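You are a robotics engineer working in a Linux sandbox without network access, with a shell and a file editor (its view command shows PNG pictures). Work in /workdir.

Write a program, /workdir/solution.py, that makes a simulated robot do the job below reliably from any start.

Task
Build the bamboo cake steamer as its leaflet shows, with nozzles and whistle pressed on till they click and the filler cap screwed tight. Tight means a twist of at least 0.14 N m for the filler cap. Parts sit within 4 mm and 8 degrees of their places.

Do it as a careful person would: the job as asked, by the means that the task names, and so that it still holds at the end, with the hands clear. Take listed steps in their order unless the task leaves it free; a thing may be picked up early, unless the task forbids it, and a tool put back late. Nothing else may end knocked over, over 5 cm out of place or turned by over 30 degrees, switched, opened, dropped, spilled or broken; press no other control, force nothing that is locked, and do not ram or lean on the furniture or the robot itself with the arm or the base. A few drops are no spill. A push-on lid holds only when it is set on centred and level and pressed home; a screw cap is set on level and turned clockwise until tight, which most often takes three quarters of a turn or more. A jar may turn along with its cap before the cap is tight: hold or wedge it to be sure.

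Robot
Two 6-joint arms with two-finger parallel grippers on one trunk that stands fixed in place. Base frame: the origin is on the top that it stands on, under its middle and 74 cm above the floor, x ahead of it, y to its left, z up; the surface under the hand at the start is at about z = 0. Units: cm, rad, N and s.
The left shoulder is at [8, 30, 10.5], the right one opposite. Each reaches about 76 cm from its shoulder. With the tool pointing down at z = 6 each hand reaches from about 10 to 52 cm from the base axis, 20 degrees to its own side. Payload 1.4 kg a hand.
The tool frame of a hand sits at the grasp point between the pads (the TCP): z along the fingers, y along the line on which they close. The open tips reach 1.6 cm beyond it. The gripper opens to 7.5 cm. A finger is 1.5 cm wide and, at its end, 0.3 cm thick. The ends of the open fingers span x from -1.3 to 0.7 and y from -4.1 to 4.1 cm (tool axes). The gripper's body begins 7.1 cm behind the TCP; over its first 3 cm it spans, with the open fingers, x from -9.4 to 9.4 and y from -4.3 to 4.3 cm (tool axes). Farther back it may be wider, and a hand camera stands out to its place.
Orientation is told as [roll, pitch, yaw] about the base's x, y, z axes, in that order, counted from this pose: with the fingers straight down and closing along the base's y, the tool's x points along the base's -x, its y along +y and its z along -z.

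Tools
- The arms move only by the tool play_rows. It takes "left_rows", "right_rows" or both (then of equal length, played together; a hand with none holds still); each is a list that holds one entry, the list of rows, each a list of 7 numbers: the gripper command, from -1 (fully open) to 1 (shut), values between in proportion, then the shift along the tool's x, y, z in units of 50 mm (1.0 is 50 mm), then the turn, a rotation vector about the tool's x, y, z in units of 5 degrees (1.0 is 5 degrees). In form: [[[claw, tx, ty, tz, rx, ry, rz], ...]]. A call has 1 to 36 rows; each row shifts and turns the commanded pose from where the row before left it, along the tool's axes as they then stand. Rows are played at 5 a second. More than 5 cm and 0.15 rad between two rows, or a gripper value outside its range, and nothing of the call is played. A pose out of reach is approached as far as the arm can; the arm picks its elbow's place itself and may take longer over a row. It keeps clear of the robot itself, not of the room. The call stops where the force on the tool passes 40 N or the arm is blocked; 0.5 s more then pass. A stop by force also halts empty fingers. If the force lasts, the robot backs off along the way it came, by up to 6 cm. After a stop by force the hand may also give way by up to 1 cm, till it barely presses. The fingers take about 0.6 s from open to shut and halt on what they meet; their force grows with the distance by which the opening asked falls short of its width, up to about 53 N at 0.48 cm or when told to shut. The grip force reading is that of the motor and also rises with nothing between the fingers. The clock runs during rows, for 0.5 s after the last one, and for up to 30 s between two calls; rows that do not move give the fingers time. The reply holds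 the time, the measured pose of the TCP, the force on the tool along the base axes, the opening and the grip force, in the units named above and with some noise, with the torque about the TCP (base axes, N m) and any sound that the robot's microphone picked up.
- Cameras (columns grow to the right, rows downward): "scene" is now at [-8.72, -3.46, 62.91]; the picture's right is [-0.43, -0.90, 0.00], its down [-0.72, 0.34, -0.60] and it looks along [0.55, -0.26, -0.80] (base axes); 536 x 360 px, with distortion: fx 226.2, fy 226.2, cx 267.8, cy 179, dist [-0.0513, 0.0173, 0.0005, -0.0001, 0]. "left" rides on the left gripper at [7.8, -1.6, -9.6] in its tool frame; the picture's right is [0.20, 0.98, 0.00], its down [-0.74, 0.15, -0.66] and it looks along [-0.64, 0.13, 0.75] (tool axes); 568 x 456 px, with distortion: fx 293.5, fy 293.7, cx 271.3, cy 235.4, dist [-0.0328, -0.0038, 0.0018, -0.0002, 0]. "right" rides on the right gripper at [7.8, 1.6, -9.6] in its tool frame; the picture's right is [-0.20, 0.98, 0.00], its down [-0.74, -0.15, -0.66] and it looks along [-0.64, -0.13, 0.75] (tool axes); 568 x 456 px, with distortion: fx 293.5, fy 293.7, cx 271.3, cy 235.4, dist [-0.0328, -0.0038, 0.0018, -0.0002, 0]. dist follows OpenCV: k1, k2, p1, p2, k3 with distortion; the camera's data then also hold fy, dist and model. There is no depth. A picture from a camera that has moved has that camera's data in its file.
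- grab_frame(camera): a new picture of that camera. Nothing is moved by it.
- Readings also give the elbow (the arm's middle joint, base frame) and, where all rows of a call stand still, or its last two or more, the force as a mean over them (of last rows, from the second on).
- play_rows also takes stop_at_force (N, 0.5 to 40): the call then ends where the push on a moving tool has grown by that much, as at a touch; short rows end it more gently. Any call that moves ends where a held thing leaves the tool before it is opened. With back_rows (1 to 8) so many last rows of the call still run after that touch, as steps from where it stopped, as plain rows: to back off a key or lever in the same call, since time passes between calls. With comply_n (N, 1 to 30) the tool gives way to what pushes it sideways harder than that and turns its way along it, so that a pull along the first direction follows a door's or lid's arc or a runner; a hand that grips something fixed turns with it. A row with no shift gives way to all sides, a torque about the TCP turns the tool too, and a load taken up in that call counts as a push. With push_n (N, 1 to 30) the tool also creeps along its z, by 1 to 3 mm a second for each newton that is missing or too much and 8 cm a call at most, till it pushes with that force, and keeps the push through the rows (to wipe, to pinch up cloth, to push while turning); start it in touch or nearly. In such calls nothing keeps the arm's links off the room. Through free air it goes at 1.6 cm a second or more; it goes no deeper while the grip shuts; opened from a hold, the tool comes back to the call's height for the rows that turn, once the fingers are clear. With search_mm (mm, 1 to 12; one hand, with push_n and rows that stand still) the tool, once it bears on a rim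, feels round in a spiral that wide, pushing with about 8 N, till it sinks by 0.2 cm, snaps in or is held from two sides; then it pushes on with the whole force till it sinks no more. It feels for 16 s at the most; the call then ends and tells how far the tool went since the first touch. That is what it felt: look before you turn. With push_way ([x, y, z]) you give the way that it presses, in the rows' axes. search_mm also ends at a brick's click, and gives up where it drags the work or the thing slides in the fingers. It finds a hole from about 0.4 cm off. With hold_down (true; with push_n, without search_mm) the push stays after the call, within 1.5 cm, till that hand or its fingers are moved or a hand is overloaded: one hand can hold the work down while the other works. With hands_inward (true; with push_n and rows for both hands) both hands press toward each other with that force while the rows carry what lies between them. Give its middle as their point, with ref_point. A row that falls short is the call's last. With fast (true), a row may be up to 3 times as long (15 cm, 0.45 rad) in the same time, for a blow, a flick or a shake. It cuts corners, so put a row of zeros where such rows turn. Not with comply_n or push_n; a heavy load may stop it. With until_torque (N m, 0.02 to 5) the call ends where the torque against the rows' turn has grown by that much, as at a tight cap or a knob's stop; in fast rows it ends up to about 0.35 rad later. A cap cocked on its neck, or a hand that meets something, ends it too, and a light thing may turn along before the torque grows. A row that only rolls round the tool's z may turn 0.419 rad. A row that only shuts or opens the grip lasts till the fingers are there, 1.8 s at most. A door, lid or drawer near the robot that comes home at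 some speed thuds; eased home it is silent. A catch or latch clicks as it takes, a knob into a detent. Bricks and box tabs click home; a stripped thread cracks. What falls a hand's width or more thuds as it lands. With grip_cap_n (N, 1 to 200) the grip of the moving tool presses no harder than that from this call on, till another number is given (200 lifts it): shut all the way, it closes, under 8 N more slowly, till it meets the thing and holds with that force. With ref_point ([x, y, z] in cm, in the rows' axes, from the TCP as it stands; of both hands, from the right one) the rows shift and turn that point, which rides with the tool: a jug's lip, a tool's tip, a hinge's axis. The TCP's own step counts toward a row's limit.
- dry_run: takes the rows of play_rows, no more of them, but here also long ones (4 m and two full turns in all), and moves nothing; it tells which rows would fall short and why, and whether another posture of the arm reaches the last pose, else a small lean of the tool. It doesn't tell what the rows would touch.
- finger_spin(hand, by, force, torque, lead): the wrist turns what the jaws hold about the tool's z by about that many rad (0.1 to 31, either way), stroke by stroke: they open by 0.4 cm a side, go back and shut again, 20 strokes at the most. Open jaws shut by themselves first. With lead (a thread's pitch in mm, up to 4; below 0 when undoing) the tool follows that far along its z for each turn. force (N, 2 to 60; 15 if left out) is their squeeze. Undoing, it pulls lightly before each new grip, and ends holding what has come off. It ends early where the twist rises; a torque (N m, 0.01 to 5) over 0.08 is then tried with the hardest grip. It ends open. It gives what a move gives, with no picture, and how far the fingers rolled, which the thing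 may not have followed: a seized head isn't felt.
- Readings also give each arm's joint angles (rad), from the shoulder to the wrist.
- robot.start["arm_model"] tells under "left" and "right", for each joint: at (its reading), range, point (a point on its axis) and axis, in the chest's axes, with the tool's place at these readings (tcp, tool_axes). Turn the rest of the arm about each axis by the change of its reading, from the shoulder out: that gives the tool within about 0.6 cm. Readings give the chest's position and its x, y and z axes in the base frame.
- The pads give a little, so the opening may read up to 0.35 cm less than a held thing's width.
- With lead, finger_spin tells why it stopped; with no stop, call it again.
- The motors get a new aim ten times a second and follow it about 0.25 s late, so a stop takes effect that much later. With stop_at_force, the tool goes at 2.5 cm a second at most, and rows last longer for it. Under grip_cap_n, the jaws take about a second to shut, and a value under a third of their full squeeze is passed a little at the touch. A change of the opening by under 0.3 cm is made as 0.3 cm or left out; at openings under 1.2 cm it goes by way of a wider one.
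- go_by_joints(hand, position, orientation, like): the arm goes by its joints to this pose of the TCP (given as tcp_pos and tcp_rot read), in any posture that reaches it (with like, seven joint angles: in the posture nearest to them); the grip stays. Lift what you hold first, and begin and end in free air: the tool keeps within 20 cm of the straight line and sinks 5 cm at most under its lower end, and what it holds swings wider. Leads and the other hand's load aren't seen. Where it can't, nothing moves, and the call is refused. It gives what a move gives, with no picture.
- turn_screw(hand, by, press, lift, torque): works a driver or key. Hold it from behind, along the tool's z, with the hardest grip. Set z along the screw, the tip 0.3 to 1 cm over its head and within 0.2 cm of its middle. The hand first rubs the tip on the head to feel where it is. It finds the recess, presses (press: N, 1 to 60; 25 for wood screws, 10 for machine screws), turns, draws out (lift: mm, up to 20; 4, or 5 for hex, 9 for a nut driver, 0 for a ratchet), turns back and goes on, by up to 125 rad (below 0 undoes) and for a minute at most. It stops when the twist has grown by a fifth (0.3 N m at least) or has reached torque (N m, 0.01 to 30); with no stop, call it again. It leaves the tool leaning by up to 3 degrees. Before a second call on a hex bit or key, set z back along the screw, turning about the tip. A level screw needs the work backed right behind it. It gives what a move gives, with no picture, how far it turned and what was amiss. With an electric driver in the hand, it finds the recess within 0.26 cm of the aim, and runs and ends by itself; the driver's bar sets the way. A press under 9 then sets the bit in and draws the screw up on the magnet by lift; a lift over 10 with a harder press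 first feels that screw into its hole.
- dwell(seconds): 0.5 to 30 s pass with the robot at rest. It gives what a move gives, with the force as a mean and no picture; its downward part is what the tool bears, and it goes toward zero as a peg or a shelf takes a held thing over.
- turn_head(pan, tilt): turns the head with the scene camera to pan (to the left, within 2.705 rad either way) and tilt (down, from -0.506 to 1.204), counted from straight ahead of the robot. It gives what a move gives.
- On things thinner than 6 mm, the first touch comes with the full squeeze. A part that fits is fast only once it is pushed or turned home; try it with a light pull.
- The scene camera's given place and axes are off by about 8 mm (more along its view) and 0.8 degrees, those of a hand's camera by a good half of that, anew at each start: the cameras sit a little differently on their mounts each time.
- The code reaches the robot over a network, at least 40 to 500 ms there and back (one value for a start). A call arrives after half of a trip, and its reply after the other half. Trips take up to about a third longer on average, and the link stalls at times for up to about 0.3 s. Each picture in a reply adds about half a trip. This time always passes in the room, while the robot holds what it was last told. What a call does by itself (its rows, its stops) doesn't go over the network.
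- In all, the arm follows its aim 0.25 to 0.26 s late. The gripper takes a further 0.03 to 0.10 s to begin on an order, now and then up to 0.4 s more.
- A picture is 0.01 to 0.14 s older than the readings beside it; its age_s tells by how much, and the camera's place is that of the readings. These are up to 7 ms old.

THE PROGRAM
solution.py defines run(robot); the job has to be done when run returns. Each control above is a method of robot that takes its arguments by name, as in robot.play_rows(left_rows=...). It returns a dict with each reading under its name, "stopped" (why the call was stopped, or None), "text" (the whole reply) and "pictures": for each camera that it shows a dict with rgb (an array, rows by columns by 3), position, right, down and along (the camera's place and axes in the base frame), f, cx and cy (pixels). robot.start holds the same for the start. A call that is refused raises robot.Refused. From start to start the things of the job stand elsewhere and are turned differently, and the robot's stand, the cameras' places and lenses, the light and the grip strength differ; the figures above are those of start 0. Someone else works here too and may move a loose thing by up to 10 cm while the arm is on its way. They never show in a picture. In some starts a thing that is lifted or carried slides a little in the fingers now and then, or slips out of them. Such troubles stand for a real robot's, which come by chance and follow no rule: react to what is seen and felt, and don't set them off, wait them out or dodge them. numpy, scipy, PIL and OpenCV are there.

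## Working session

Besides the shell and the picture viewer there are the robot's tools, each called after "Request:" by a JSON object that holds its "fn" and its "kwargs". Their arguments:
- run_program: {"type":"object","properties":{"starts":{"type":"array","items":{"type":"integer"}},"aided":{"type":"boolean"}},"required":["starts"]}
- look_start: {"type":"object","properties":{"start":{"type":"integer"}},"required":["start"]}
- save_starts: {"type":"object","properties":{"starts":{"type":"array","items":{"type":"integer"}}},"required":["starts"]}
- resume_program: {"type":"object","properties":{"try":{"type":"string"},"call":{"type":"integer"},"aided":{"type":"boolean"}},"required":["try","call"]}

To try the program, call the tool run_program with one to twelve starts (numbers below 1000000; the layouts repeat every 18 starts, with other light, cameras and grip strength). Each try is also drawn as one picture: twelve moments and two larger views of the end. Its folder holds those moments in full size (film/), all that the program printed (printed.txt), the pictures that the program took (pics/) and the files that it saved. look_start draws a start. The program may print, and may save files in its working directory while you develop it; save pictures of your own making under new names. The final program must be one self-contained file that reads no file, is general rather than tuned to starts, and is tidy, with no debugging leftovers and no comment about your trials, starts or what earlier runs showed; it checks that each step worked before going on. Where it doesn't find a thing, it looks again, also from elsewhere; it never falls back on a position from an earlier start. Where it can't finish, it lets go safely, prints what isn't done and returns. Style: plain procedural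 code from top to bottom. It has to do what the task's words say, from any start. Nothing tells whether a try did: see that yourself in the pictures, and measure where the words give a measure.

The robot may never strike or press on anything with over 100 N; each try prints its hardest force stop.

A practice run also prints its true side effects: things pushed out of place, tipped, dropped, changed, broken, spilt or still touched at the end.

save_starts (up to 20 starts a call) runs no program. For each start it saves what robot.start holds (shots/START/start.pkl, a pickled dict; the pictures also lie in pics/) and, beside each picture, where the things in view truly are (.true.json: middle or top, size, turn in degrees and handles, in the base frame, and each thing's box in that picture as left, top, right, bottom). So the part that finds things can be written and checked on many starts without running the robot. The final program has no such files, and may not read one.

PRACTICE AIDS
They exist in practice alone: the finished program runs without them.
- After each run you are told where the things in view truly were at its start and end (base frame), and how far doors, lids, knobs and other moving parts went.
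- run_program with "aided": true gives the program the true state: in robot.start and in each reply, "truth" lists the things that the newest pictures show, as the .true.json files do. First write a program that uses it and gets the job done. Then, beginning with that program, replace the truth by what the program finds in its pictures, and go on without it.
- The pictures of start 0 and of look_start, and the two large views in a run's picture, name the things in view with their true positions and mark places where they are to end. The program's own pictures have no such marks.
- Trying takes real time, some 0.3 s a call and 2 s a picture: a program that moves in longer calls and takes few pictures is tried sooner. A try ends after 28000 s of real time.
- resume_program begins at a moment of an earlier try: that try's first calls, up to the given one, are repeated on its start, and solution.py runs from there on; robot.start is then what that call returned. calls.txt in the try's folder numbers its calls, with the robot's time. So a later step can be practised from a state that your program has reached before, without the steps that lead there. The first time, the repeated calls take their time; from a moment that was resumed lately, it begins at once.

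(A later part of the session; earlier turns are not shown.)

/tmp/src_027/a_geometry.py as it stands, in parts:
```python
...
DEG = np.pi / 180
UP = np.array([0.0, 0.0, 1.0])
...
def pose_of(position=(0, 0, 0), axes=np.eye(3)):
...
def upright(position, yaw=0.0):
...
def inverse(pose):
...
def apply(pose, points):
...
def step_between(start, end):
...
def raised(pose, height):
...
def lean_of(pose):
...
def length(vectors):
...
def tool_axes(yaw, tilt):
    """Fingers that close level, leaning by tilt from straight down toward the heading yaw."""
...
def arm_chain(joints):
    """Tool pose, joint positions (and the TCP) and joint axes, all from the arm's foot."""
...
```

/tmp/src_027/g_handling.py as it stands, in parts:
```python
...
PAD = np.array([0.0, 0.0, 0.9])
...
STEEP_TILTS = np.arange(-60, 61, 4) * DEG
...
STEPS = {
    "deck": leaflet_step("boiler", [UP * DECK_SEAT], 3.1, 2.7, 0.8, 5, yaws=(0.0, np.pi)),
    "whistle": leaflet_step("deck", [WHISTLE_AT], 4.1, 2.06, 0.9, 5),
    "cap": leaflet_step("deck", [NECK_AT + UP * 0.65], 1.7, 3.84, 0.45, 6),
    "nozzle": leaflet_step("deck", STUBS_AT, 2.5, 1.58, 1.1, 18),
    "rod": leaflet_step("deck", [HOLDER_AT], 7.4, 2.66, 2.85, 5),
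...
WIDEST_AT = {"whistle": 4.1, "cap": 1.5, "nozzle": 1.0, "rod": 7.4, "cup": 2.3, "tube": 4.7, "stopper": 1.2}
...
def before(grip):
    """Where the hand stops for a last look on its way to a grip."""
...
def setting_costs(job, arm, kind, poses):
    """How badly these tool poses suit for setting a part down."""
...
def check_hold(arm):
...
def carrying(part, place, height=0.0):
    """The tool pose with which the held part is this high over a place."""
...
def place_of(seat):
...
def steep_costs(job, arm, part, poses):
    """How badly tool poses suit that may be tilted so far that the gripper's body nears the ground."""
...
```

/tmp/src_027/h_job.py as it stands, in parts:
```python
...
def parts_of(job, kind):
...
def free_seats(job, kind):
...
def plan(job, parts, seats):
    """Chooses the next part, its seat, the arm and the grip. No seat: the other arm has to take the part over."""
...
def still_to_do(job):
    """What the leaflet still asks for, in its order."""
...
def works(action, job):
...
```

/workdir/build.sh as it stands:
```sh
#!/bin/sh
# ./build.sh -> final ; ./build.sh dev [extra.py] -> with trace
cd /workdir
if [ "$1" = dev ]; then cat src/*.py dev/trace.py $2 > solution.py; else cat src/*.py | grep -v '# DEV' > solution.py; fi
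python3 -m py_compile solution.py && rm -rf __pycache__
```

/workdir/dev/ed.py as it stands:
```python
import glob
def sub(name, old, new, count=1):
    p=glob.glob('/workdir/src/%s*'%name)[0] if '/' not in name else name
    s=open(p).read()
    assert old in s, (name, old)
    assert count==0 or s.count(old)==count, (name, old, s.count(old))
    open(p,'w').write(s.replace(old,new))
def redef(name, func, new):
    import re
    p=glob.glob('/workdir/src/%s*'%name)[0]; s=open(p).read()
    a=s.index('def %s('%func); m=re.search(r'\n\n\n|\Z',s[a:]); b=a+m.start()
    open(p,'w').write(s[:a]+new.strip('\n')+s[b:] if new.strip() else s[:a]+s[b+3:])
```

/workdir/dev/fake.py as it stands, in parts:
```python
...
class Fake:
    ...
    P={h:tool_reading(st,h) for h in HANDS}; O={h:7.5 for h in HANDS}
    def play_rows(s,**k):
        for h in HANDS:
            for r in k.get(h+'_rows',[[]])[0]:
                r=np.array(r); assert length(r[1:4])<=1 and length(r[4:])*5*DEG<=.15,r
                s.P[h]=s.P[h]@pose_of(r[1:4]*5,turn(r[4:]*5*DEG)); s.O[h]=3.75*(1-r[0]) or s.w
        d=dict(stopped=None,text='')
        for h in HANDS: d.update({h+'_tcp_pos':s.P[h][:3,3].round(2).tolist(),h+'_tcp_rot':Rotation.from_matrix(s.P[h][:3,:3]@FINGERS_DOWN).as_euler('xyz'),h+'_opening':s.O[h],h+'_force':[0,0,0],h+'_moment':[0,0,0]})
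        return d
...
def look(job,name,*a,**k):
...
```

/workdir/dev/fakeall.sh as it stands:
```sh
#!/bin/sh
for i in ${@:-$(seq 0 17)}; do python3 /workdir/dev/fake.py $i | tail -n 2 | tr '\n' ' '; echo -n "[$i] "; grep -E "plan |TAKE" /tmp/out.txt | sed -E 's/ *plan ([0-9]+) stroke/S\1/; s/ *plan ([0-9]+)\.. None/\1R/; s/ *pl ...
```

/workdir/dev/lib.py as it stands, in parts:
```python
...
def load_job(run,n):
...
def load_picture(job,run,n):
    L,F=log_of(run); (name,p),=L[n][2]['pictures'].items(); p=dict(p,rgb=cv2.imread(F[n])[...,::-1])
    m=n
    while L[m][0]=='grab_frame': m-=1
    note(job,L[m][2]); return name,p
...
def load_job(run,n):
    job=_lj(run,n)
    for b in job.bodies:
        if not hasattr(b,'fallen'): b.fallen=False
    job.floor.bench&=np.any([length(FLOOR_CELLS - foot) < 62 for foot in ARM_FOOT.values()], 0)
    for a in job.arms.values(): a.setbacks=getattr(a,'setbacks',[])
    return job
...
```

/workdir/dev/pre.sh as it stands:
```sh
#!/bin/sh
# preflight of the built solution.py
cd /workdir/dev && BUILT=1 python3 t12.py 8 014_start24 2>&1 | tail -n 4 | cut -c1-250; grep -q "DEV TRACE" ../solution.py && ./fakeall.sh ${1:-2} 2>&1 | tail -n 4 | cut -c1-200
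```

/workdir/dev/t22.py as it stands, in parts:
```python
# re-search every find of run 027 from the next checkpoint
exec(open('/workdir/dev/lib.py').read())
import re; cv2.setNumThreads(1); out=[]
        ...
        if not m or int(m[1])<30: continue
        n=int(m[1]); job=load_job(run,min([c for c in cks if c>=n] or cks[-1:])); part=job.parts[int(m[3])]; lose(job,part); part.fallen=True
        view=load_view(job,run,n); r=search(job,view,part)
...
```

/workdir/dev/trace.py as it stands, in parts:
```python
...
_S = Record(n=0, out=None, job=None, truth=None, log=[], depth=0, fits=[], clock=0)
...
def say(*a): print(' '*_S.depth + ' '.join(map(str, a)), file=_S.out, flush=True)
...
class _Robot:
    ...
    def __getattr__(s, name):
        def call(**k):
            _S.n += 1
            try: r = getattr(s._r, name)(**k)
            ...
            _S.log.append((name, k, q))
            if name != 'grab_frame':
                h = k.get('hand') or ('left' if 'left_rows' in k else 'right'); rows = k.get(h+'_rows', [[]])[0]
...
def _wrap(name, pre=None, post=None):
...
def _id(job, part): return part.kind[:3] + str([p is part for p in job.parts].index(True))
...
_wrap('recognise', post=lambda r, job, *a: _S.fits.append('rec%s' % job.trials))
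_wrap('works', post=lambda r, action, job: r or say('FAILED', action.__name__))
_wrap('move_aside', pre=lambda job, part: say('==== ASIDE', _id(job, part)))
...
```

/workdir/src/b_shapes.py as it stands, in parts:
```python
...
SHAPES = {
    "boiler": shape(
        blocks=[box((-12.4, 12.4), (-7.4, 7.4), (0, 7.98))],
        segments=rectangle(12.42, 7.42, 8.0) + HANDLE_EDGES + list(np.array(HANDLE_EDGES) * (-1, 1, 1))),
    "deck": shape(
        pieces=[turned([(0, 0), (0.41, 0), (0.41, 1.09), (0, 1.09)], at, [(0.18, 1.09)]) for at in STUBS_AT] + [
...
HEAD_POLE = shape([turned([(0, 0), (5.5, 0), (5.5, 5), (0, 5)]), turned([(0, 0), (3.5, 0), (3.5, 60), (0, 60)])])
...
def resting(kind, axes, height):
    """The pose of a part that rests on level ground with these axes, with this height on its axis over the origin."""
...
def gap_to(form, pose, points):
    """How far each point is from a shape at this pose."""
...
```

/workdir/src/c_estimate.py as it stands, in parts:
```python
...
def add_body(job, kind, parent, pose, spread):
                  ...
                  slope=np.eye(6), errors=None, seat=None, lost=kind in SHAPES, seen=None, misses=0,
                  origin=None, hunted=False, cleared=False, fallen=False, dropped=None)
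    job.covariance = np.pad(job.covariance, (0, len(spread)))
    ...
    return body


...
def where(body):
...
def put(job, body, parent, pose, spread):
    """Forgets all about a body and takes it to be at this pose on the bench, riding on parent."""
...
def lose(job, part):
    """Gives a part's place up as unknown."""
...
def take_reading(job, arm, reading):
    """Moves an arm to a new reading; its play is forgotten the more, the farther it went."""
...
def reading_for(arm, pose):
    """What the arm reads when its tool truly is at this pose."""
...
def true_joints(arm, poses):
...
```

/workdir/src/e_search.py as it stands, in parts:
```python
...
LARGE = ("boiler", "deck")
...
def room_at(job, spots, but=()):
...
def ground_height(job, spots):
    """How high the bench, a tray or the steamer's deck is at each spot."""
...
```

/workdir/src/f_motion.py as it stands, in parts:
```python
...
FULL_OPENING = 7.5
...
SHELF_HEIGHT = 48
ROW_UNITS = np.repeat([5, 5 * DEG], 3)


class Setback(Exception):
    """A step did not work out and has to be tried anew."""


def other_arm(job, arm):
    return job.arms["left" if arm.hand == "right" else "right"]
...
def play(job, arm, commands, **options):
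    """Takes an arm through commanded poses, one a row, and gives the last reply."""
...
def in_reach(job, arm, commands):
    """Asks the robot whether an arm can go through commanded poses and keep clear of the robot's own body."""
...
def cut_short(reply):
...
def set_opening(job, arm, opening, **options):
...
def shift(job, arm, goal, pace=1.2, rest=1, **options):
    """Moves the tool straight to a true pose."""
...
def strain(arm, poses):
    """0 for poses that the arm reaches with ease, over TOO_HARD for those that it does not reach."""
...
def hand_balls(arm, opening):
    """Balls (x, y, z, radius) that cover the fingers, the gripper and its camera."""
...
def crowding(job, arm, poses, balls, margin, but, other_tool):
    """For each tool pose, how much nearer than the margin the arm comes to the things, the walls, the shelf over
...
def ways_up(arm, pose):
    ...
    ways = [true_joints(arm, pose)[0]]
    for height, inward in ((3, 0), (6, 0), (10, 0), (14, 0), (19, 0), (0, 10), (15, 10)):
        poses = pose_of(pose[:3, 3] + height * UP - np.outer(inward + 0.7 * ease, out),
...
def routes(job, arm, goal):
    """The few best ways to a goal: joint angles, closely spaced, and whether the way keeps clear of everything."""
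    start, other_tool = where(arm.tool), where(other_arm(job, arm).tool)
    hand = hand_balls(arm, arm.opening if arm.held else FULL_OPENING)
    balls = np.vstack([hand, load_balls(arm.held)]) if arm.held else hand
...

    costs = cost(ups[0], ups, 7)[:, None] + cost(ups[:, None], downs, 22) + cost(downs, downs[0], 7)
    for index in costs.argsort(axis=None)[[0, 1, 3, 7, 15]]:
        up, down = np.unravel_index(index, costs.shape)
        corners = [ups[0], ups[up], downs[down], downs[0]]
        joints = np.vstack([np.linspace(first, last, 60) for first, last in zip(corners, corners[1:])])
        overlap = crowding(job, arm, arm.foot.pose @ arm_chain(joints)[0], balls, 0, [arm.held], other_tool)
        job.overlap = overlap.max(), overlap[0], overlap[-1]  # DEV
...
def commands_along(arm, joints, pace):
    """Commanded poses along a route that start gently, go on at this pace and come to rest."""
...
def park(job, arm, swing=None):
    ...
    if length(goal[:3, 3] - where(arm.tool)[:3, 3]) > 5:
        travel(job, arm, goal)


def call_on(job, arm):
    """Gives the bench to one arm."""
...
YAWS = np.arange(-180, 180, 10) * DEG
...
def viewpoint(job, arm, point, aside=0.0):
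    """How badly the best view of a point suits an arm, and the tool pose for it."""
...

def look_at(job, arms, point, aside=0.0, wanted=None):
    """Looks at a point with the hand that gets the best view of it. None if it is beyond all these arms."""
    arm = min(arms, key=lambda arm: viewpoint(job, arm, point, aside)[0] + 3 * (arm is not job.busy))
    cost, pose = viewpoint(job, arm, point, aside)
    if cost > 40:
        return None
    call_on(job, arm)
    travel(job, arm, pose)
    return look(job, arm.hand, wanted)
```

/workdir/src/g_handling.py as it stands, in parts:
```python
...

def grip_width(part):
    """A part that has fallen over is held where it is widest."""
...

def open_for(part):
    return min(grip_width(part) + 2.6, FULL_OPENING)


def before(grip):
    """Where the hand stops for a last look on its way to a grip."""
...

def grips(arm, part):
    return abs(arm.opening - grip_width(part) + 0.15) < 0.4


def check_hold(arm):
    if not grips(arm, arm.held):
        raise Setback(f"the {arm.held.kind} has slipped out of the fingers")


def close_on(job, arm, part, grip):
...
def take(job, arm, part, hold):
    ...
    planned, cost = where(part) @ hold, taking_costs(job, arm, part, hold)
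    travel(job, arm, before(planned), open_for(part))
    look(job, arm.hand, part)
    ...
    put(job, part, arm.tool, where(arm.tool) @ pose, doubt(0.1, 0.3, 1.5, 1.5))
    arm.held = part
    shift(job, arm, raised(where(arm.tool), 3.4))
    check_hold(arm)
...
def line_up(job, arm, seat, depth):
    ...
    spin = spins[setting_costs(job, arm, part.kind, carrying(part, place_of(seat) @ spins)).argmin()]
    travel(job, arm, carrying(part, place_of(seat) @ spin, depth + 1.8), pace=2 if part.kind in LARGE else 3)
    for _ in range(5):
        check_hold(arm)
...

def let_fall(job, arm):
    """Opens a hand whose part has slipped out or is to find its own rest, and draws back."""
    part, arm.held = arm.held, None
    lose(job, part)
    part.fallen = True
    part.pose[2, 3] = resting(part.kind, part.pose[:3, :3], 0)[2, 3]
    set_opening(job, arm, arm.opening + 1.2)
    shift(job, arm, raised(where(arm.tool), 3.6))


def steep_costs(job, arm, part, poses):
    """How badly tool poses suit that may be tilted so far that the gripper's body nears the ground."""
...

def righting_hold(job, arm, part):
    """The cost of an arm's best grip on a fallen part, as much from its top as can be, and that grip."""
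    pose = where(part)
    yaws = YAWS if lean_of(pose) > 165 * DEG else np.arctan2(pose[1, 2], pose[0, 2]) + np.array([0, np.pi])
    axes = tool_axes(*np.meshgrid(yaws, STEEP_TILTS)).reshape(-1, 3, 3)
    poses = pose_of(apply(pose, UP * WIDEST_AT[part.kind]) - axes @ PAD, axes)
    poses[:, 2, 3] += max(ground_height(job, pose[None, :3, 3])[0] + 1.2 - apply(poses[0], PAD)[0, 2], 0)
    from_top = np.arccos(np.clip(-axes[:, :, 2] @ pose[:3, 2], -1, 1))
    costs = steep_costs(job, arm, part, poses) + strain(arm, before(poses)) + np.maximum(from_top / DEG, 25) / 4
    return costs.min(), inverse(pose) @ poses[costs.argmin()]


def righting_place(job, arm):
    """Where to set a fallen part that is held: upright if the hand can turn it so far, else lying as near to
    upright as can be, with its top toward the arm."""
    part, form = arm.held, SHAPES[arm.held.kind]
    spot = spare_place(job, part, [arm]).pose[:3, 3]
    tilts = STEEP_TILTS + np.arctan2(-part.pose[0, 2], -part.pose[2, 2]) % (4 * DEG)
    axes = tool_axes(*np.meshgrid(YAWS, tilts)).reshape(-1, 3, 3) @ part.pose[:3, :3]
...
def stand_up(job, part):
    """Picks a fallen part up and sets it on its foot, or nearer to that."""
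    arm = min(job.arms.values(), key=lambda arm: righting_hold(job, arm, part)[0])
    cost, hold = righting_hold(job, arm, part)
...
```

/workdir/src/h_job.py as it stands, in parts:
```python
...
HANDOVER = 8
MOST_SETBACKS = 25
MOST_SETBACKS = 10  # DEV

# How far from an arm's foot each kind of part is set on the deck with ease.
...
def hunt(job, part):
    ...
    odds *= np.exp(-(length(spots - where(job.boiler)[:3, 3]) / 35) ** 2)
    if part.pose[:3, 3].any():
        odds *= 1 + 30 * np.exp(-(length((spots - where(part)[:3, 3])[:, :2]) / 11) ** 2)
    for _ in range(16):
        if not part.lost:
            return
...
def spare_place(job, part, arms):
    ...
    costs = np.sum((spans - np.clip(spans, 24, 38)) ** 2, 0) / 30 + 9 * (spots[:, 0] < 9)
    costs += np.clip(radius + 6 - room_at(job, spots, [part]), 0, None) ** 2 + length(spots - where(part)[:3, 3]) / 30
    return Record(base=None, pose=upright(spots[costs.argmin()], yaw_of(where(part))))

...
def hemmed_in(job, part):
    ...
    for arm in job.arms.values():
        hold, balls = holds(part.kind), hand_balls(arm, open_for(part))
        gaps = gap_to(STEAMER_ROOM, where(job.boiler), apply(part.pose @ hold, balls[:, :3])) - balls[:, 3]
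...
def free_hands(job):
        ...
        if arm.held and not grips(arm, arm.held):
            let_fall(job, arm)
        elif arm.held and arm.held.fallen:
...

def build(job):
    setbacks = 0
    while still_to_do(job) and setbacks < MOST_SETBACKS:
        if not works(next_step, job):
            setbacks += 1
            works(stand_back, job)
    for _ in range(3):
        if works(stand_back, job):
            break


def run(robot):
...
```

```bash
cd /workdir/dev && cat > /tmp/e2.py <<'E'
exec(open('ed.py').read())
redef('f_','travel','''
def clear_way(job, arm, goal, pace, onward):
    """Commanded poses along the best route that touches nothing and from whose end the onward poses are in reach."""
    for joints, clear in routes(job, arm, goal):
        commands = commands_along(arm, joints, pace)
        if clear and in_reach(job, arm, commands + [reading_for(arm, pose) for pose in onward]):
            return commands
    return None


def travel(job, arm, goal, opening=FULL_OPENING, pace=3.5, onward=(), groping=False):
    """Moves the tool through free air to a true pose. Where no way is surely clear, it may grope along the best."""
    arm.goal = goal
    if length(arm.force) < 3 and length(step_between(arm.command, arm.reading) * (1, 1, 1, 20, 20, 20)) > 0.5:
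        arm.command = arm.reading
    if not arm.held:
        arm.claw = 1 - 2 * opening / FULL_OPENING
    commands = clear_way(job, arm, goal, pace, onward)
    if commands:
        reply = play(job, arm, commands)
    elif groping:
        reply = play(job, arm, commands_along(arm, next(routes(job, arm, goal))[0], pace), stop_at_force=10)
    else:
        raise Setback("there is no clear way for the arm")
    if cut_short(reply):
        raise Setback("a move was cut short")
    if length(arm.command[:3, 3] - arm.reading[:3, 3]) > 1.2:
        raise Setback("the arm fell short of its goal")
''')
sub('f_','''> 5:
        travel(job, arm, goal)''','''> 5:
        travel(job, arm, goal, groping=True)''')
redef('f_','look_at','''
def look_at(job, arms, point, aside=0.0, wanted=None):
    """Looks at a point with the hand that gets the best view of it. None if it is beyond all these arms."""
    for _ in range(3):
        views = [(*viewpoint(job, arm, point, aside), arm) for arm in arms]
        cost, pose, arm = min(views, key=lambda view: view[0] + 3 * (view[2] is not job.busy))
        if cost > 40:
            break
        call_on(job, arm)
        if works(travel, job, arm, pose):
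            return look(job, arm.hand, wanted)
    return None
''')
redef('h_','works','')
sub('f_','''def other_arm(job, arm):''','''def works(action, job, *arguments):
    """Tries an action. After a setback, the arm at work will shun the pose that it was making for."""
    try:
        action(job, *arguments)
    except Setback as setback:
        print("Setback:", setback)
        if job.busy:
            job.busy.setbacks.append(job.busy.goal)
        return False
    return True


def other_arm(job, arm):''')
# handling
redef('g_','grip_width','')
redef('g_','open_for','''
def open_for(part):
    form = SHAPES[part.kind]
    return min(max(2 * form.radius, form.height) + 2 if part.fallen else STEPS[part.kind].width + 2.6, FULL_OPENING)
''')
redef('g_','grips','''
def grips(arm, part):
    if part.fallen:
        return 0.9 < arm.opening < open_for(part) - 0.7
    return abs(arm.opening - STEPS[part.kind].width + 0.15) < 0.4
''')
sub('g_','travel(job, arm, before(planned), open_for(part))','travel(job, arm, before(planned), open_for(part), onward=[planned, raised(planned, 3.4)])')
sub('g_','''    arm.held = part
    shift(''','''    arm.held, part.dropped = part, None
    shift(''')
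sub('g_','''    travel(job, arm, carrying(part, place_of(seat) @ spin, depth + 1.8), pace=2 if part.kind in LARGE else 3)
''','''    home = carrying(part, place_of(seat) @ spin)
    travel(job, arm, raised(home, depth + 1.8), pace=2 if part.kind in LARGE else 3, onward=[home])
''')
redef('g_','let_fall','''
def let_fall(job, arm):
    """Opens a hand whose part has slipped out or is to find its own rest, and draws back."""
    part, arm.held = arm.held, None
    pose = where(part)
    pose[2, 3] = resting(part.kind, pose[:3, :3], 0)[2, 3]
    put(job, part, None, pose, np.zeros(6))
    part.lost, part.dropped = True, [pose[:3, 3], part.gripped_at]
    set_opening(job, arm, arm.opening + 1.2)
    shift(job, arm, raised(where(arm.tool), 3.6))
''')
sub('g_','''        raise Setback(f"the {arm.held.kind} has slipped out of the fingers")
''','''        raise Setback(f"the {arm.held.kind} has slipped out of the fingers")
    arm.held.gripped_at = where(arm.held)[:3, 3]
''')
sub('g_','''    arm.held, part.dropped = part, None
''','''    arm.held, part.dropped = part, None
    check_hold(arm)
''')
sub('c_','fallen=False, dropped=None)','fallen=False, dropped=None, gripped_at=None)')
redef('g_','righting_hold','''
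def righting_hold(job, arm, part):
    """The cost of an arm's best grip on a fallen part, and that grip: across it, as much from its top as can be,
    or else by its two ends."""
    form, pose = SHAPES[part.kind], where(part)
    lean, heading = lean_of(pose), np.arctan2(pose[1, 2], pose[0, 2])
    by_ends = abs(lean - 90 * DEG) < 15 * DEG and form.height < FULL_OPENING - 1
    yaws = YAWS if lean > 165 * DEG else heading + np.arange(0, 360, 90 if by_ends else 180) * DEG
    axes = tool_axes(*np.meshgrid(yaws, STEEP_TILTS)).reshape(-1, 3, 3)
    lengthwise = abs(axes[:, :, 1] @ pose[:3, 2]) > 0.7
    pads = apply(pose, np.outer(np.where(lengthwise, form.height / 2, WIDEST_AT[part.kind]), UP))
    pads[:, 2] = np.maximum(pads[:, 2], ground_height(job, pads) + 1.2)
    poses = pose_of(pads - axes @ PAD, axes)
    from_top = np.arccos(np.clip(-axes[:, :, 2] @ pose[:3, 2], -1, 1))
    costs = steep_costs(job, arm, part, poses) + strain(arm, before(poses)) + np.maximum(from_top / DEG, 25) / 4
    costs += lengthwise * (3 + 5 * length(axes[:, :2, 2]))
    return costs.min(), inverse(pose) @ poses[costs.argmin()]
''')
sub('g_','''    """Picks a fallen part up and sets it on its foot, or nearer to that."""
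''','''    """Looks at a fallen part once more, picks it up and sets it on its foot, or nearer to that."""
    form, pose = SHAPES[part.kind], where(part)
    top = apply(pose, UP * form.height / 2)[0] + UP * (form.radius + 1.2)
    look_at(job, job.arms.values(), top, job.chance.uniform(-0.8, 0.8), part)
    if part.lost or not part.fallen or length((where(part) - pose)[:3, 3]) > 3:
        raise Setback(f"the {part.kind} does not lie as it seemed to")
''')
# job
sub('h_','''MOST_SETBACKS = 25
MOST_SETBACKS = 10  # DEV
''','''MOST_STEPS = 100
PATIENCE = 3600
MOST_STEPS, PATIENCE = 50, 1700  # DEV
''')
redef('h_','build','''
def build(job):
    for _ in range(MOST_STEPS):
        if not still_to_do(job) or job.clock > PATIENCE:
            break
        if not works(next_step, job):
            works(stand_back, job)
    for _ in range(3):
        if works(stand_back, job):
            break
''')
sub('h_','''    if part.pose[:3, 3].any():
        odds *= 1 + 30 * np.exp(-(length((spots - where(part)[:3, 3])[:, :2]) / 11) ** 2)
''','''    if part.pose[:3, 3].any():
        trail = np.linspace(*part.dropped, 9) if part.dropped else part.pose[None, :3, 3]
        odds *= 1 + 30 * np.exp(-(length((spots[:, None] - trail)[..., :2]).min(1) / 11) ** 2)
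''')
sub('/workdir/dev/fake.py',"        d=dict(stopped=None,text='')","        d=dict(stopped=None,text='',clock=0)")
sub('/workdir/dev/fake.py',"    def play_rows(s,**k):","    def dry_run(s,**k): assert len(list(k.values())[0][0])<=36; return dict(text='every row is in reach',stopped=None)\n    def play_rows(s,**k):")
sub('/workdir/dev/trace.py',"            if name != 'grab_frame':","            if name == 'dry_run': 'fall short' in r['text'] and say('#%d BARRED' % _S.n, len(list(k.values())[0][0]), r['text'][22:160])\n            elif name != 'grab_frame':")
sub('/workdir/dev/trace.py',"_wrap('works', post=lambda r, action, job: r or say('FAILED', action.__name__))","_wrap('clear_way', post=lambda r, job, *a: (r is None or job.overlap[0] > .3) and say('WAY', r is not None, np.array(job.overlap)))")
sub('/workdir/dev/lib.py',"        if not hasattr(b,'fallen'): b.fallen=False\n","        for a,v in dict(fallen=False,dropped=None,gripped_at=None).items(): b.__dict__.setdefault(a,v)\n")
sub('/workdir/dev/lib.py',"while L[m][0]=='grab_frame'","while L[m][0] in ('grab_frame','dry_run')")
sub('/workdir/dev/t22.py',"lose(job,part); part.fallen=True","lose(job,part); job.vacated[part.kind]=[]; part.dropped=[UP,UP]")
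E
python3 /tmp/e2.py && cd .. && ./build.sh dev && cat dev/fakeall.sh && dev/pre.sh && (cd dev; time python3 t22.py 027_start3 027_start20 027_start28 027_start29)
```

```text
#!/bin/sh
for i in ${@:-$(seq 0 17)}; do python3 /workdir/dev/fake.py $i | tail -n 2 | tr '\n' ' '; echo -n "[$i] "; grep -E "plan |TAKE" /tmp/out.txt | sed -E 's/ *plan ([0-9]+) stroke/S\1/; s/ *plan ([0-9]+)\.. None/\1R/; s/ *plan ([0-9]+)\..*/\1/; s/ *TAKE (.)[a-z]+ ([a-z]{2}).*/:\1\2 /' | tr -d '\n'; echo; done
014_start24 4s  +21-0 L0 | 6l 3.0 +3-0 L0 | 8l 4.0 +4-0 L0 | 10l 0.9 +3-0 L0 | 12l 2.0 +3-0 L0 | 14l 2.0 +3-0 L0 | 17r 0 +0-0 L0 | 19r 0 +0-0 L0 [array([-1. ,  0.3, -0.8]), array([0., 0., 0.])]
The steamer is built. [2] 7:lde 1:rwh 9:lca S244:lno 4:lno 5:rno 4:rno 1:rro 0:rcu 0:rcu 1:lcu 0:lcu 0:ltu 0:ltu 0:ltu 1:ltu 0:lst 1:rst 2:rst 3:lst 
cap 20#58(7,15):7/90 | cap 28#122(18,-1):21/82 | cap 28#138(17,0):7/89 | cap 28#151(19,-1):13/87 | cap 28#44(20,0):12/89 | cap 28#55(21,0):16/86 | cap 28#70(20,-1):13/65 | cap 29#61(24,-3):11/85 | cap 3#82(22,26):10/97 | cup 20#41(17,8):29/99 | cup 28#218(65,-5):3/51* | cup 29#45(16,-12):23/92 | cup 3#171(19,-2)--17 | cup 3#275(5,-20)--48 | cup 3#51(39,25):18/76* | cup 3#59(56,17)--12 | cup 3#67(77,-10)--25 | cup 3#99(20,-2):19/99 | noz 28#124(10,3):3/59 | noz 28#166(11,5):22/83 | noz 28#180(11,6):33/71 | noz 29#100(18,3):7/90 | noz 29#115(16,0):8/90 | noz 29#129(16,-1):40/93 | noz 3#155(28,-8):1/96 | rod 28#249(38,-24):2/59 | rod 28#266(25,-8):43/78 | rod 3#277(70,-5)--100 | sto 20#106(34,-13):28/90 | sto 28#104(34,-14):17/84 | sto 29#236(60,1)--32 | sto 29#80(19,8)--4 | sto 3#123(11,10):23/99 | sto 3#139(8,9):21/66 | tub 20#190(7,13):23/80 | tub 28#282(16,10):11/99* | tub 28#301(29,-40)--7 | tub 29#206(4,9):21/91* | tub 3#298(26,-1):14/87 | tub 3#316(16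,3):24/40 | whi 28#199(35,0):11/42 | whi 28#284(63,-9)--2 | whi 28#290(34,-9)--16 | whi 29#150(65,-2)--19 | whi 29#156(50,9)--24 | whi 29#208(10,7):12/38 | whi 29#229(37,0):22/53 | whi 29#244(33,-1):38/56 | whi 3#195(29,25)--4
real	4m10.254s
user	4m46.869s
sys	0m0.819s
```

```bash
cd /workdir/dev && cat > /tmp/e3.py <<'E'
exec(open('ed.py').read())
sub('h_','''    costs += np.clip(radius + 6 - room_at(job, spots, [part]), 0, None) ** 2 + length(spots - where(part)[:3, 3]) / 30
''','''    room = room_at(job, spots, [part])
    costs += np.clip(radius + 6 - room, 0, None) ** 2 + 0.2 * part.fallen * np.clip(14 - room, 0, None) ** 2
    costs += length(spots - where(part)[:3, 3]) / 30
''')
E
python3 /tmp/e3.py; cat > x4.py <<'E'
# mimics slips: opens the fingers for a moment during some carries
MOST_STEPS, PATIENCE = 70, 2300
_R = np.random.default_rng(sum(i * ord(c) for i, c in enumerate(__import__('os').getcwd())))
_S.slips = set(_R.choice(np.arange(2, 21), 3, replace=False).tolist()); _S.takes = 0; _S.slip = False
def _took(r, job, arm, part, hold):
    if not part.fallen:
        _S.takes += 1; _S.slip = _S.takes in _S.slips
_wrap('take', post=_took)
_ga = _Robot.__getattr__
def _ga2(s, name):
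    f = _ga(s, name)
    def call(**k):
        if name == 'play_rows' and _S.slip and _S.job.busy.held:
            arm = _S.job.busy; rows = [list(r) for r in k.get(arm.hand + '_rows', [[]])[0]]
            if len(rows) > 7:
                _S.slip = False; i = int(_R.integers(1, min(len(rows) - 5, 11)))
                for r in rows[i:i + 4]: r[0] = float(max(1 - 2 * (arm.opening + 1.3) / 7.5, -1))
                k[arm.hand + '_rows'] = [rows]; say('==== DROP', _id(_S.job, arm.held), _S.n, 'row', i, 'of', len(rows))
        return f(**k)
    return call
_Robot.__getattr__ = _ga2
E
cd .. && ./build.sh dev && dev/fakeall.sh 0 4 7 14 16 2>&1 | cut -c1-220; grep -c WAY /tmp/out.txt; ./build.sh dev dev/x4.py; cat dev/s.sh dev/why.sh
```

```text
The steamer is built. [0] 4:rde 0:rwh 3:rca S184:rno 4:rno 4:rno 4:rno 3:rro 0:rcu 0:rcu 0:rcu 0:rcu 0:rtu 0:rtu 0:rtu 0:rtu 0:rst 0:rst 0:rst 0:rst 
The steamer is built. [4] 8:lde 2:rwh 3:rca S264:lno 5:rno 8:lno 39:rno 3:rro 0:rcu 0:rcu 0:rcu 1:rcu 1:ltu 0:ltu 0:ltu 1:ltu 0:lst 1:rst 0:rst 1:rst 
The steamer is built. [7] 15:rde 0:rwh 3:rca S244:rno 4:rno 4:rno 4:rno 3:rro 0:rcu 0:rcu 0:rcu 0:rcu 0:rtu 0:rtu 1:rtu 3:rtu 0:rst 0:rst 0:rst 1:rst 
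Setback: there is no clear way for the arm The steamer is built. [14] 21:lde 2:lwh 3:lca S264:lno 4:lno 5:rno 6:rno 11:rno 8R:rro 2:lro 0:lcu 0:lcu 0:lcu 1:rcu 1:ltu 0:ltu 0:ltu 0:ltu 0:lst 0:lst 2:rst 3:lst 
Setback: there is no clear way for the arm The steamer is built. [16] 6:lde 1:rwh 4:lca S264:lno 4:lno 6:rno 14:rno 24:lno 4:rro 0:rcu 1:lcu 0:lcu 3:rcu 1:ltu 0:ltu 0:ltu 0:ltu 0:lst 0:lst 2:rst 3:lst 
1
#!/bin/sh
# summary of a run's log
for r in "$@"; do for f in /workdir/runs/$r/out.txt; do echo "######## $f"
grep -E "====|plan |TAKE|lowered|pressed|rel \(|SETBACK|HUNT|END|Error|heard|REFUSED" $f | grep -v "'heard': 'snap'" | sed -E 's/ +/ /g; s/ cpu [0-9]+//; s/plan ([0-9.]+) .*/p\1/; s/TAKE (.)[a-z]+ ([a-z0-9]+) \(([-0-9]+)\.[0-9]+ ([-0-9]+)\..*l([0-9]+)\.[0-9]\)/\1 \2 (\3,\4) t\5/; s/.*(#[0-9]+) .*heard.: /\1 HEARD/' | paste -sd'|' | sed 's/|==== /\n/g; s/FIT //g'; done; done
#!/bin/sh
# why.sh run [k-th setback] [lines before] [after]
f=/workdir/runs/$1/out.txt; n=$(grep -v truth $f | grep -n SETBACK | sed -n "${2:-1}p" | cut -d: -f1)
echo "## $1"; grep -v truth $f | sed -n "$((n-${3:-6})),$((n+${4:-0}))p" | sed -E "s/ +/ /g; s/'stops so far': [0-9]+//" | cut -c1-${W:-230}
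```

```bash
cd /workdir && grep -B6 -A6 WAY /tmp/out.txt | cut -c1-170
```

```text
  #111 t0 play r n4  [26.21, 7.26, 14.59] F [0, 0, 0] M [0, 0, 0] o 2.58 g None  
       trail [ 0.  0. -0.] [ 0. -0.  0.] tool (26.21 7.26 14.59 y59 l165.0) 
 rel (9.92 -3.61 1.02 y80 l0.0)
==== FIT nozzle call 111 cpu 14
 plan 14.9 (26.43 14.05 8.22 y-91 l0.0)
 TAKE right noz19 (-0.07 -14.58 0.00 y0 l0.0) grip (-0.43 -14.71 3.32 y20 l155.0)
  WAY False [6.68 0.   0.  ]
  SETBACK there is no clear way for the arm
#113 t0 play r n19  [40.0, -30.0, 27.0] F [0, 0, 0] M [0, 0, 0] o 7.5 g None  
     trail [ 0.  0. -0.] [ 0. -0. -0.] tool (40.00 -30.00 27.00 y-0 l145.0) 
==== FIT nozzle call 113 cpu 15
 plan 24.3 (26.43 14.05 8.22 y-91 l0.0)
 TAKE left noz19 (-0.07 -14.58 0.00 y0 l0.0) grip (0.47 -14.38 3.19 y-160 l140.0)
```

```bash
cd /workdir/dev && cat > t24.py <<'E'
exec(open('/workdir/dev/lib.py').read())
job=pickle.load(open(sys.argv[1],'rb')); kind=sys.argv[2]
loose=[p for p in parts_of(job,kind) if p.seat is None]
arm,part,hold,seat=plan(job,loose,free_seats(job,kind)); goal=before(where(part)@hold)
print(arm.hand, true_joints(arm,goal)[0], arm.joints)
for joints,clear in routes(job,arm,goal):
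    poses=arm.foot.pose@arm_chain(joints)[0]; balls=hand_balls(arm,7.5)
    o=crowding(job,arm,poses,balls,0,[None],where(other_arm(job,arm).tool)); i=o.argmax()
    ob=[crowding(job,arm,poses[i],balls[j:j+1],0,[None],where(other_arm(job,arm).tool)) for j in range(len(balls))]; j=np.argmax(ob)
    print(clear,i,o.max().round(1),joints[i],balls[j],apply(poses[i],balls[j,:3]),poses[[59,119],:3,3].ravel())
E
python3 t24.py /tmp/ck_111.pkl nozzle
```

```text
right [ 2.26 -0.31  0.72 -0.26 -0.41 -1.94] [ 1.07  0.56 -0.56 -0.26 -0.01 -0.04]
False 94 18.5 [ 1.76 -0.24  0.24 -0.18 -0.24 -1.14] [ 0.2  -3.85  1.1   0.45] [[  4.15 -10.68  16.48]] [ 19.77  -4.61  29.59  -2.67 -14.97  10.07]
False 94 22.9 [ 1.76 -0.24  0.3  -0.24 -0.24 -1.14] [ 0.2  -3.85  1.1   0.45] [[  4.09 -10.45  14.77]] [ 19.77  -4.61  29.59  -2.31 -15.4    7.12]
False 94 46.1 [ 1.76 -0.14  0.36 -0.26 -0.24 -1.14] [ 0.2  -3.85  1.1   0.45] [[  4.18 -10.88  11.55]] [ 21.44  -1.53  14.59  -2.67 -14.97  10.07]
False 95 40.8 [ 1.78 -0.1   0.11 -0.19 -0.25 -1.17] [ 0.2  -3.85  1.1   0.45] [[ 2.96 -7.12 16.6 ]] [ 24.54   4.18  28.59  -2.67 -14.97  10.07]
False 108 6.7 [ 2.2  -0.47  0.14 -0.16 -0.3  -1.59] [ 0.2  -3.85  1.1   0.45] [[ -5.2  -13.3   23.17]] [ 19.77  -4.61  29.59  -9.79 -14.44  25.16]
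```

```bash
cd /workdir/dev && cat > /tmp/e4.py <<'E'
exec(open('ed.py').read())
sub('f_','''    costs = cost(ups[0], ups, 7)[:, None] + cost(ups[:, None], downs, 22) + cost(downs, downs[0], 7)
    for index in costs.argsort(axis=None)[[0, 1, 3, 7, 15]]:
        up, down = np.unravel_index(index, costs.shape)
        corners = [ups[0], ups[up], downs[down], downs[0]]
        joints = np.vstack([np.linspace(first, last, 60) for first, last in zip(corners, corners[1:])])
''','''    middles = ups[:, None] + (downs - ups[:, None]) * HALFWAY[:, None, None]
    costs = cost(ups[:, None], middles, 12) + cost(middles, downs, 12)
    costs += cost(ups[0], ups, 7)[:, None] + cost(downs, downs[0], 7)
    for index in costs.argsort(axis=None)[[0, 1, 3, 7, 15]]:
        manner, up, down = np.unravel_index(index, costs.shape)
        corners = [ups[0], ups[up], middles[manner, up, down], downs[down], downs[0]]
        joints = np.vstack([np.linspace(first, last, 45) for first, last in zip(corners, corners[1:])])
''')
sub('f_','''ROW_UNITS = np.repeat([5, 5 * DEG], 3)
''','''ROW_UNITS = np.repeat([5, 5 * DEG], 3)

# How far each joint has come at the middle of a way: all alike, with the arm's swing last, or with it first.
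HALFWAY = np.array([[0.5] * 6, [0.15] + [1.0] * 5, [0.85] + [0.0] * 5])
''')
E
python3 /tmp/e4.py; time python3 t24.py /tmp/ck_111.pkl nozzle; cd ..; ./build.sh dev; time (for i in $(seq 0 17); do python3 dev/fake.py $i | tr '\n' ' ' | sed 's/The steamer is built./ok/; s/Setback: there is no clear way for the arm/NOWAY/g'; echo -n "[$i]"; grep WAY /tmp/out.txt | tr -s ' ' | tr '\n' ' '; grep END /tmp/out.txt | sed 's/.*cpu/cpu/'; done)
```

```text
right [ 2.26 -0.31  0.72 -0.26 -0.41 -1.94] [ 1.07  0.56 -0.56 -0.26 -0.01 -0.04]
True 112 0.5 [ 1.76 -0.31  0.72 -0.26 -0.41 -1.94] [ 0.2  -3.85  1.1   0.45] [[  5.46 -17.05   6.03]] [ 16.98  -5.9   12.59   3.09 -13.45   7.12]
True 112 0.5 [ 1.76 -0.31  0.72 -0.26 -0.41 -1.94] [ 0.2  -3.85  1.1   0.45] [[  5.46 -17.05   6.03]] [ 19.99   0.48  15.76   3.09 -13.45   7.12]
True 112 0.5 [ 1.76 -0.31  0.72 -0.26 -0.41 -1.94] [ 0.2  -3.85  1.1   0.45] [[  5.46 -17.05   6.03]] [ 20.18   0.88  14.17   3.09 -13.45   7.12]
False 112 1.3 [ 1.76 -0.33  0.61 -0.16 -0.41 -1.94] [ 0.2  -3.85  1.1   0.45] [[  5.36 -16.47   8.91]] [ 17.    -5.86  13.58   2.9  -12.93  10.07]
False 112 1.3 [ 1.76 -0.33  0.61 -0.15 -0.41 -1.94] [ 0.2  -3.85  1.1   0.45] [[  5.36 -16.47   8.91]] [ 19.34  -0.92  26.07   2.9  -12.93  10.07]
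ok [0]cpu 60
ok [1]cpu 67
ok [2]cpu 63
ok [3]cpu 64
ok [4] WAY True [0.76 0. 0.76] cpu 60
ok [5]cpu 61
ok [6]cpu 59
Still running in the background as job /tmp/bash_jobs.1000/ae7a152afd4f (pid 10313).
real	0m3.158s
user	0m2.386s
sys	0m0.147s
```

```bash
sleep 240; tail -n 11 /tmp/bash_jobs.1000/ae7a152afd4f/stdout
```

```text
ok [7]cpu 57
ok [8]cpu 59
ok [9]cpu 59
ok [10]cpu 67
ok [11]cpu 65
ok [12]cpu 58
ok [13]cpu 54
ok [14] WAY True [0.47 0. 0. ]  WAY True [0.35 0. 0. ] cpu 60
ok [15]cpu 59
NOWAY NOWAY ok [16] WAY True [0.55 0. 0. ]  WAY False [3.65 0.18 0. ] WAY False [7.44 0.06 0. ]  WAY False [5.18 0. 0. ] cpu 71
ok [17]cpu 72
```

```bash
cd /workdir/dev && cat > /tmp/e5.py <<'E'
exec(open('ed.py').read())
sub('f_','hand = hand_balls(arm, arm.opening if arm.held else FULL_OPENING)','hand = hand_balls(arm, arm.opening if arm.held else FULL_OPENING * (1 - arm.claw) / 2)')
E
python3 /tmp/e5.py; cd ..; ./build.sh dev; python3 dev/fake.py 16; grep -E "WAY|TAKE|SETBACK|==== " /tmp/out.txt | grep -B3 -A3 WAY | cut -c1-150
```

```text
Setback: there is no clear way for the arm
Setback: there is no clear way for the arm
The steamer is built.
 TAKE right noz15 (20.29 -25.39 0.40 y0 l0.0) grip (20.21 -25.61 3.77 y70 l165.0)
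==== FIT nozzle call 111 cpu 31
 TAKE right noz19 (-0.07 -14.58 0.00 y0 l0.0) grip (-0.43 -14.71 3.32 y20 l155.0)
  WAY True [0.55 0.   0.  ]
  WAY False [3.65 0.18 0.  ]
  SETBACK there is no clear way for the arm
WAY False [7.44 0.06 0.  ]
==== FIT nozzle call 124 cpu 36
 TAKE right noz19 (-0.07 -14.58 0.00 y0 l0.0) grip (-0.46 -14.81 3.28 y30 l150.0)
  WAY False [5.18 0.   0.  ]
  SETBACK there is no clear way for the arm
==== FIT nozzle call 124 cpu 37
 TAKE left noz19 (-0.07 -14.58 0.00 y0 l0.0) grip (0.47 -14.38 3.19 y-160 l140.0)
```

```bash
cd /workdir/dev && cat > t24.py <<'E'
exec(open('/workdir/dev/lib.py').read())
job=pickle.load(open(sys.argv[1],'rb')); kind=sys.argv[2]
loose=[p for p in parts_of(job,kind) if p.seat is None]
arm,part,hold,seat=plan(job,loose,free_seats(job,kind)); goal=before(where(part)@hold)
def show(goal):
  print(arm.hand, arm.joints, true_joints(arm,goal)[0])
  for joints,clear in routes(job,arm,goal):
    poses=arm.foot.pose@arm_chain(joints)[0]; balls=hand_balls(arm,3)
    o=crowding(job,arm,poses,balls,0,[arm.held],where(other_arm(job,arm).tool)); i=o.argmax()
    g=gap_to(HEAD_POLE,np.eye(4),apply(poses,balls[:,:3]))-balls[:,3]
    L=apply(arm.foot.pose,arm_chain(joints)[1]); 
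    print(clear,i,o.max().round(1),joints[i],'pole',g.min().round(1),g.min(0).argmin(),'wrist',length(L[:,4,:2]).min().round(1),poses[[44,89,134],:3,3].ravel().round())
arm.claw=0; show(goal)
take_reading(job,arm,reading_for(arm,raised(where(part)@hold,3.4))); put(job,part,arm.tool,raised(where(part),3.4),np.zeros(6)); arm.held=part; arm.opening=1.5
spins=upright((0,0,0),YAWS); spin=spins[setting_costs(job,arm,kind,carrying(part,place_of(seat)@spins)).argmin()]
show(carrying(part,place_of(seat)@spin,3))
E
cp /tmp/ck_111.pkl /tmp/pocket.pkl; python3 t24.py /tmp/pocket.pkl nozzle
```

```text
right [ 1.07  0.56 -0.56 -0.26 -0.01 -0.04] [ 2.26 -0.31  0.72 -0.26 -0.41 -1.94]
True 112 0.5 [ 1.76 -0.31  0.72 -0.26 -0.41 -1.94] pole 1.4 28 wrist 13.0 [ 21.  -2.  15.  14. -15.   7.  -2. -15.   7.]
True 112 0.5 [ 1.76 -0.31  0.72 -0.26 -0.41 -1.94] pole 0.4 28 wrist 13.0 [ 26.   7.  18.  14. -15.   7.  -2. -15.   7.]
True 112 0.5 [ 1.76 -0.31  0.72 -0.26 -0.41 -1.94] pole 1.4 28 wrist 13.0 [ 20.  -5.  30.  14. -15.   7.  -2. -15.   7.]
False 112 1.3 [ 1.76 -0.33  0.61 -0.15 -0.41 -1.94] pole 1.0 28 wrist 12.9 [ 21.  -2.  15.  14. -15.  10.  -3. -15.  10.]
False 112 1.3 [ 1.76 -0.33  0.61 -0.15 -0.41 -1.94] pole 0.7 28 wrist 12.9 [ 24.   3.  34.  14. -15.  10.  -3. -15.  10.]
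right [ 2.15 -0.35  0.76 -0.31 -0.42 -1.82] [ 1.13  0.63 -0.65 -0.42  0.03  0.07]
False 74 2.5 [ 1.58 -0.35  0.76 -0.31 -0.42 -1.82] pole 1.5 28 wrist 13.6 [ -0. -15.   7.  13. -15.   7.  21.   3.  30.]
False 74 2.5 [ 1.58 -0.35  0.76 -0.31 -0.42 -1.82] pole 1.9 28 wrist 13.6 [ -0. -15.   7.  13. -15.   7.  22.   5.  15.]
False 74 2.5 [ 1.58 -0.35  0.76 -0.31 -0.42 -1.82] pole -0.1 28 wrist 13.6 [ -0. -15.   7.  13. -15.   7.  26.  13.  18.]
False 74 2.5 [ 1.58 -0.35  0.76 -0.31 -0.42 -1.82] pole 0.3 28 wrist 13.6 [ -0. -15.   7.  13. -15.   7.  24.   9.  34.]
False 74 3.7 [ 1.58 -0.36  0.65 -0.18 -0.42 -1.82] pole -0.2 28 wrist 13.6 [ -0. -15.  10.  13. -15.  10.  26.  14.  15.]
```

```bash
cd /workdir/dev && python3 - <<'E'
exec(open('ed.py').read())
sub('f_','((3, 0), (6, 0), (10, 0), (14, 0), (19, 0), (0, 10), (15, 10))','((3, 0), (6, 0), (10, 0), (14, 0), (19, 0), (3, -2), (0, 10), (15, 10))')
E
python3 t24.py /tmp/pocket.pkl nozzle; python3 - <<'E'
exec(open('/workdir/dev/lib.py').read())
job=pickle.load(open('/tmp/pocket.pkl','rb')); print(job.floor.right)
for r in sorted(glob.glob('/workdir/runs/025_*')):
    j=load_job(r.split('/')[-1],60); print(r[-7:], j.floor.right, where(j.parts[3])[:2,3], [where(p)[:2,3].round().tolist() for p in j.parts if where(p)[0,3]<14])
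E
```

```text
right [ 1.07  0.56 -0.56 -0.26 -0.01 -0.04] [ 2.26 -0.31  0.72 -0.26 -0.41 -1.94]
False 113 6.2 [ 1.77 -0.25  0.56 -0.16 -0.41 -1.92] pole -0.4 28 wrist 11.1 [ 21.  -2.  15.  15. -13.  10.  -3. -14.  10.]
True 112 0.5 [ 1.76 -0.31  0.72 -0.26 -0.41 -1.94] pole 1.4 28 wrist 13.0 [ 21.  -2.  15.  14. -15.   7.  -2. -15.   7.]
False 113 6.2 [ 1.77 -0.25  0.56 -0.16 -0.41 -1.92] pole -0.4 28 wrist 11.1 [ 26.   7.  18.  15. -13.  10.  -3. -14.  10.]
False 113 6.2 [ 1.77 -0.25  0.56 -0.16 -0.41 -1.92] pole -0.4 28 wrist 11.1 [ 25.   5.  25.  15. -13.  10.  -3. -14.  10.]
True 112 0.5 [ 1.76 -0.31  0.72 -0.26 -0.41 -1.94] pole 0.3 28 wrist 13.0 [ 27.   8.  18.  14. -15.   7.  -2. -15.   7.]
right [ 2.15 -0.35  0.76 -0.31 -0.42 -1.82] [ 1.13  0.63 -0.65 -0.42  0.03  0.07]
False 64 3.8 [ 1.76 -0.29  0.6  -0.22 -0.43 -1.8 ] pole 0.8 28 wrist 11.6 [ -1. -13.  10.  14. -13.  10.  21.   3.  30.]
False 64 3.8 [ 1.76 -0.29  0.6  -0.22 -0.43 -1.8 ] pole 0.8 28 wrist 11.6 [ -1. -13.  10.  14. -13.  10.  22.   5.  15.]
False 64 3.8 [ 1.76 -0.29  0.6  -0.22 -0.43 -1.8 ] pole -0.3 28 wrist 11.6 [ -1. -13.  10.  14. -13.  10.  26.  12.  21.]
False 64 3.8 [ 1.76 -0.29  0.6  -0.22 -0.43 -1.8 ] pole -0.4 28 wrist 11.6 [ -1. -13.  10.  14. -13.  10.  26.  13.  18.]
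False 74 2.5 [ 1.58 -0.35  0.76 -0.31 -0.42 -1.82] pole -0.2 28 wrist 13.6 [ -0. -15.   7.  13. -15.   7.  27.  14.  18.]
-42.0
start72 -89.0 [ 47.94 -68.93] [[12.0, -50.0]]
start73 -43.0 [ 47.57 -22.92] [[11.0, -7.0]]
start74 -48.0 [ 49.15 -28.44] []
start76 -53.0 [ 43.4  -33.37] [[10.0, -15.0], [14.0, -22.0]]
start81 -57.0 [ 43.1  -37.82] [[12.0, -17.0]]
start83 -47.0 [ 47.9  -27.87] [[10.0, -9.0], [14.0, -17.0]]
start84 -48.0 [ 48.26 -28.46] []
start85 -47.0 [ 49.42 -27.24] [[6.0, -12.0], [13.0, -6.0]]
start86 -43.0 [ 43.57 -23.59] [[0.0, -13.0], [10.0, -9.0]]
start87 -47.0 [ 48.09 -27.34] [[13.0, -20.0]]
start88 -43.0 [ 42.81 -23.13] [[10.0, -2.0], [7.0, -8.0], [-0.0, -15.0]]
start89 -47.0 [ 48.66 -27.81] [[10.0, -6.0]]
```

```bash
cd /workdir && grep -hE "TAKE.* \(-?[0-3]\.[0-9]+ -1" runs/02[0-5]*/out.txt runs/014*/out.txt -H | cut -c6-130; grep -E "TAKE.*noz7|SETBACK" runs/025_start86/out.txt | cut -c1-110
```

```text
020_start41/out.txt: TAKE left cup20 (-0.03 -11.96 -0.00 y-0 l0.0) grip (0.17 -11.85 3.17 y-150 l165.0)
020_start41/out.txt: TAKE left cup20 (1.31 -12.46 -0.00 y-0 l0.0) grip (1.16 -12.28 3.17 y-50 l165.0)
020_start41/out.txt: TAKE left cup20 (1.27 -12.39 -0.00 y-1 l0.0) grip (1.09 -12.24 3.17 y-41 l165.0)
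020_start50/out.txt: TAKE left noz7 (0.88 -11.53 0.01 y0 l0.0) grip (1.00 -11.43 3.40 y-140 l170.0)
020_start52/out.txt: TAKE left noz7 (-0.27 -15.25 0.00 y0 l0.0) grip (-0.35 -15.03 3.37 y-70 l165.0)
020_start52/out.txt: TAKE left noz7 (-0.25 -15.24 0.00 y0 l0.0) grip (-0.33 -15.02 3.37 y-70 l165.0)
023_start68/out.txt: TAKE left noz7 (0.26 -12.60 0.00 y-0 l0.0) grip (0.41 -12.42 3.37 y-130 l165.0)
025_start86/out.txt: TAKE left noz7 (0.32 -12.73 0.00 y-1 l0.0) grip (0.20 -12.53 3.37 y-61 l165.0)
025_start86/out.txt: TAKE right noz7 (0.33 -12.74 0.00 y-1 l0.0) grip (-0.03 -12.87 3.32 y19 l155.0)
025_start86/out.txt: TAKE left noz7 (0.36 -12.74 -0.01 y-2 l0.7) grip (0.55 -12.56 3.35 y-132 l164.4)
025_start86/out.txt: TAKE left noz11 (4.31 -17.07 -0.00 y2 l0.0) grip (3.89 -16.93 3.28 y-18 l150.0)
025_start88/out.txt: TAKE left noz19 (-0.21 -15.31 0.01 y-0 l0.0) grip (-0.29 -15.10 3.38 y-70 l165.0)
  SETBACK things have changed round the nozzle
 TAKE left noz7 (0.32 -12.73 0.00 y-1 l0.0) grip (0.20 -12.53 3.37 y-61 l165.0)
  SETBACK a move was cut short
SETBACK the arm fell short of its goal
 TAKE right noz7 (0.33 -12.74 0.00 y-1 l0.0) grip (-0.03 -12.87 3.32 y19 l155.0)
  SETBACK a move was cut short
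 TAKE left noz7 (0.36 -12.74 -0.01 y-2 l0.7) grip (0.55 -12.56 3.35 y-132 l164.4)
  SETBACK the fingers did not get round the nozzle
  SETBACK the fingers did not get round the nozzle
SETBACK the arm fell short of its goal
  SETBACK the fingers did not get round the nozzle
```

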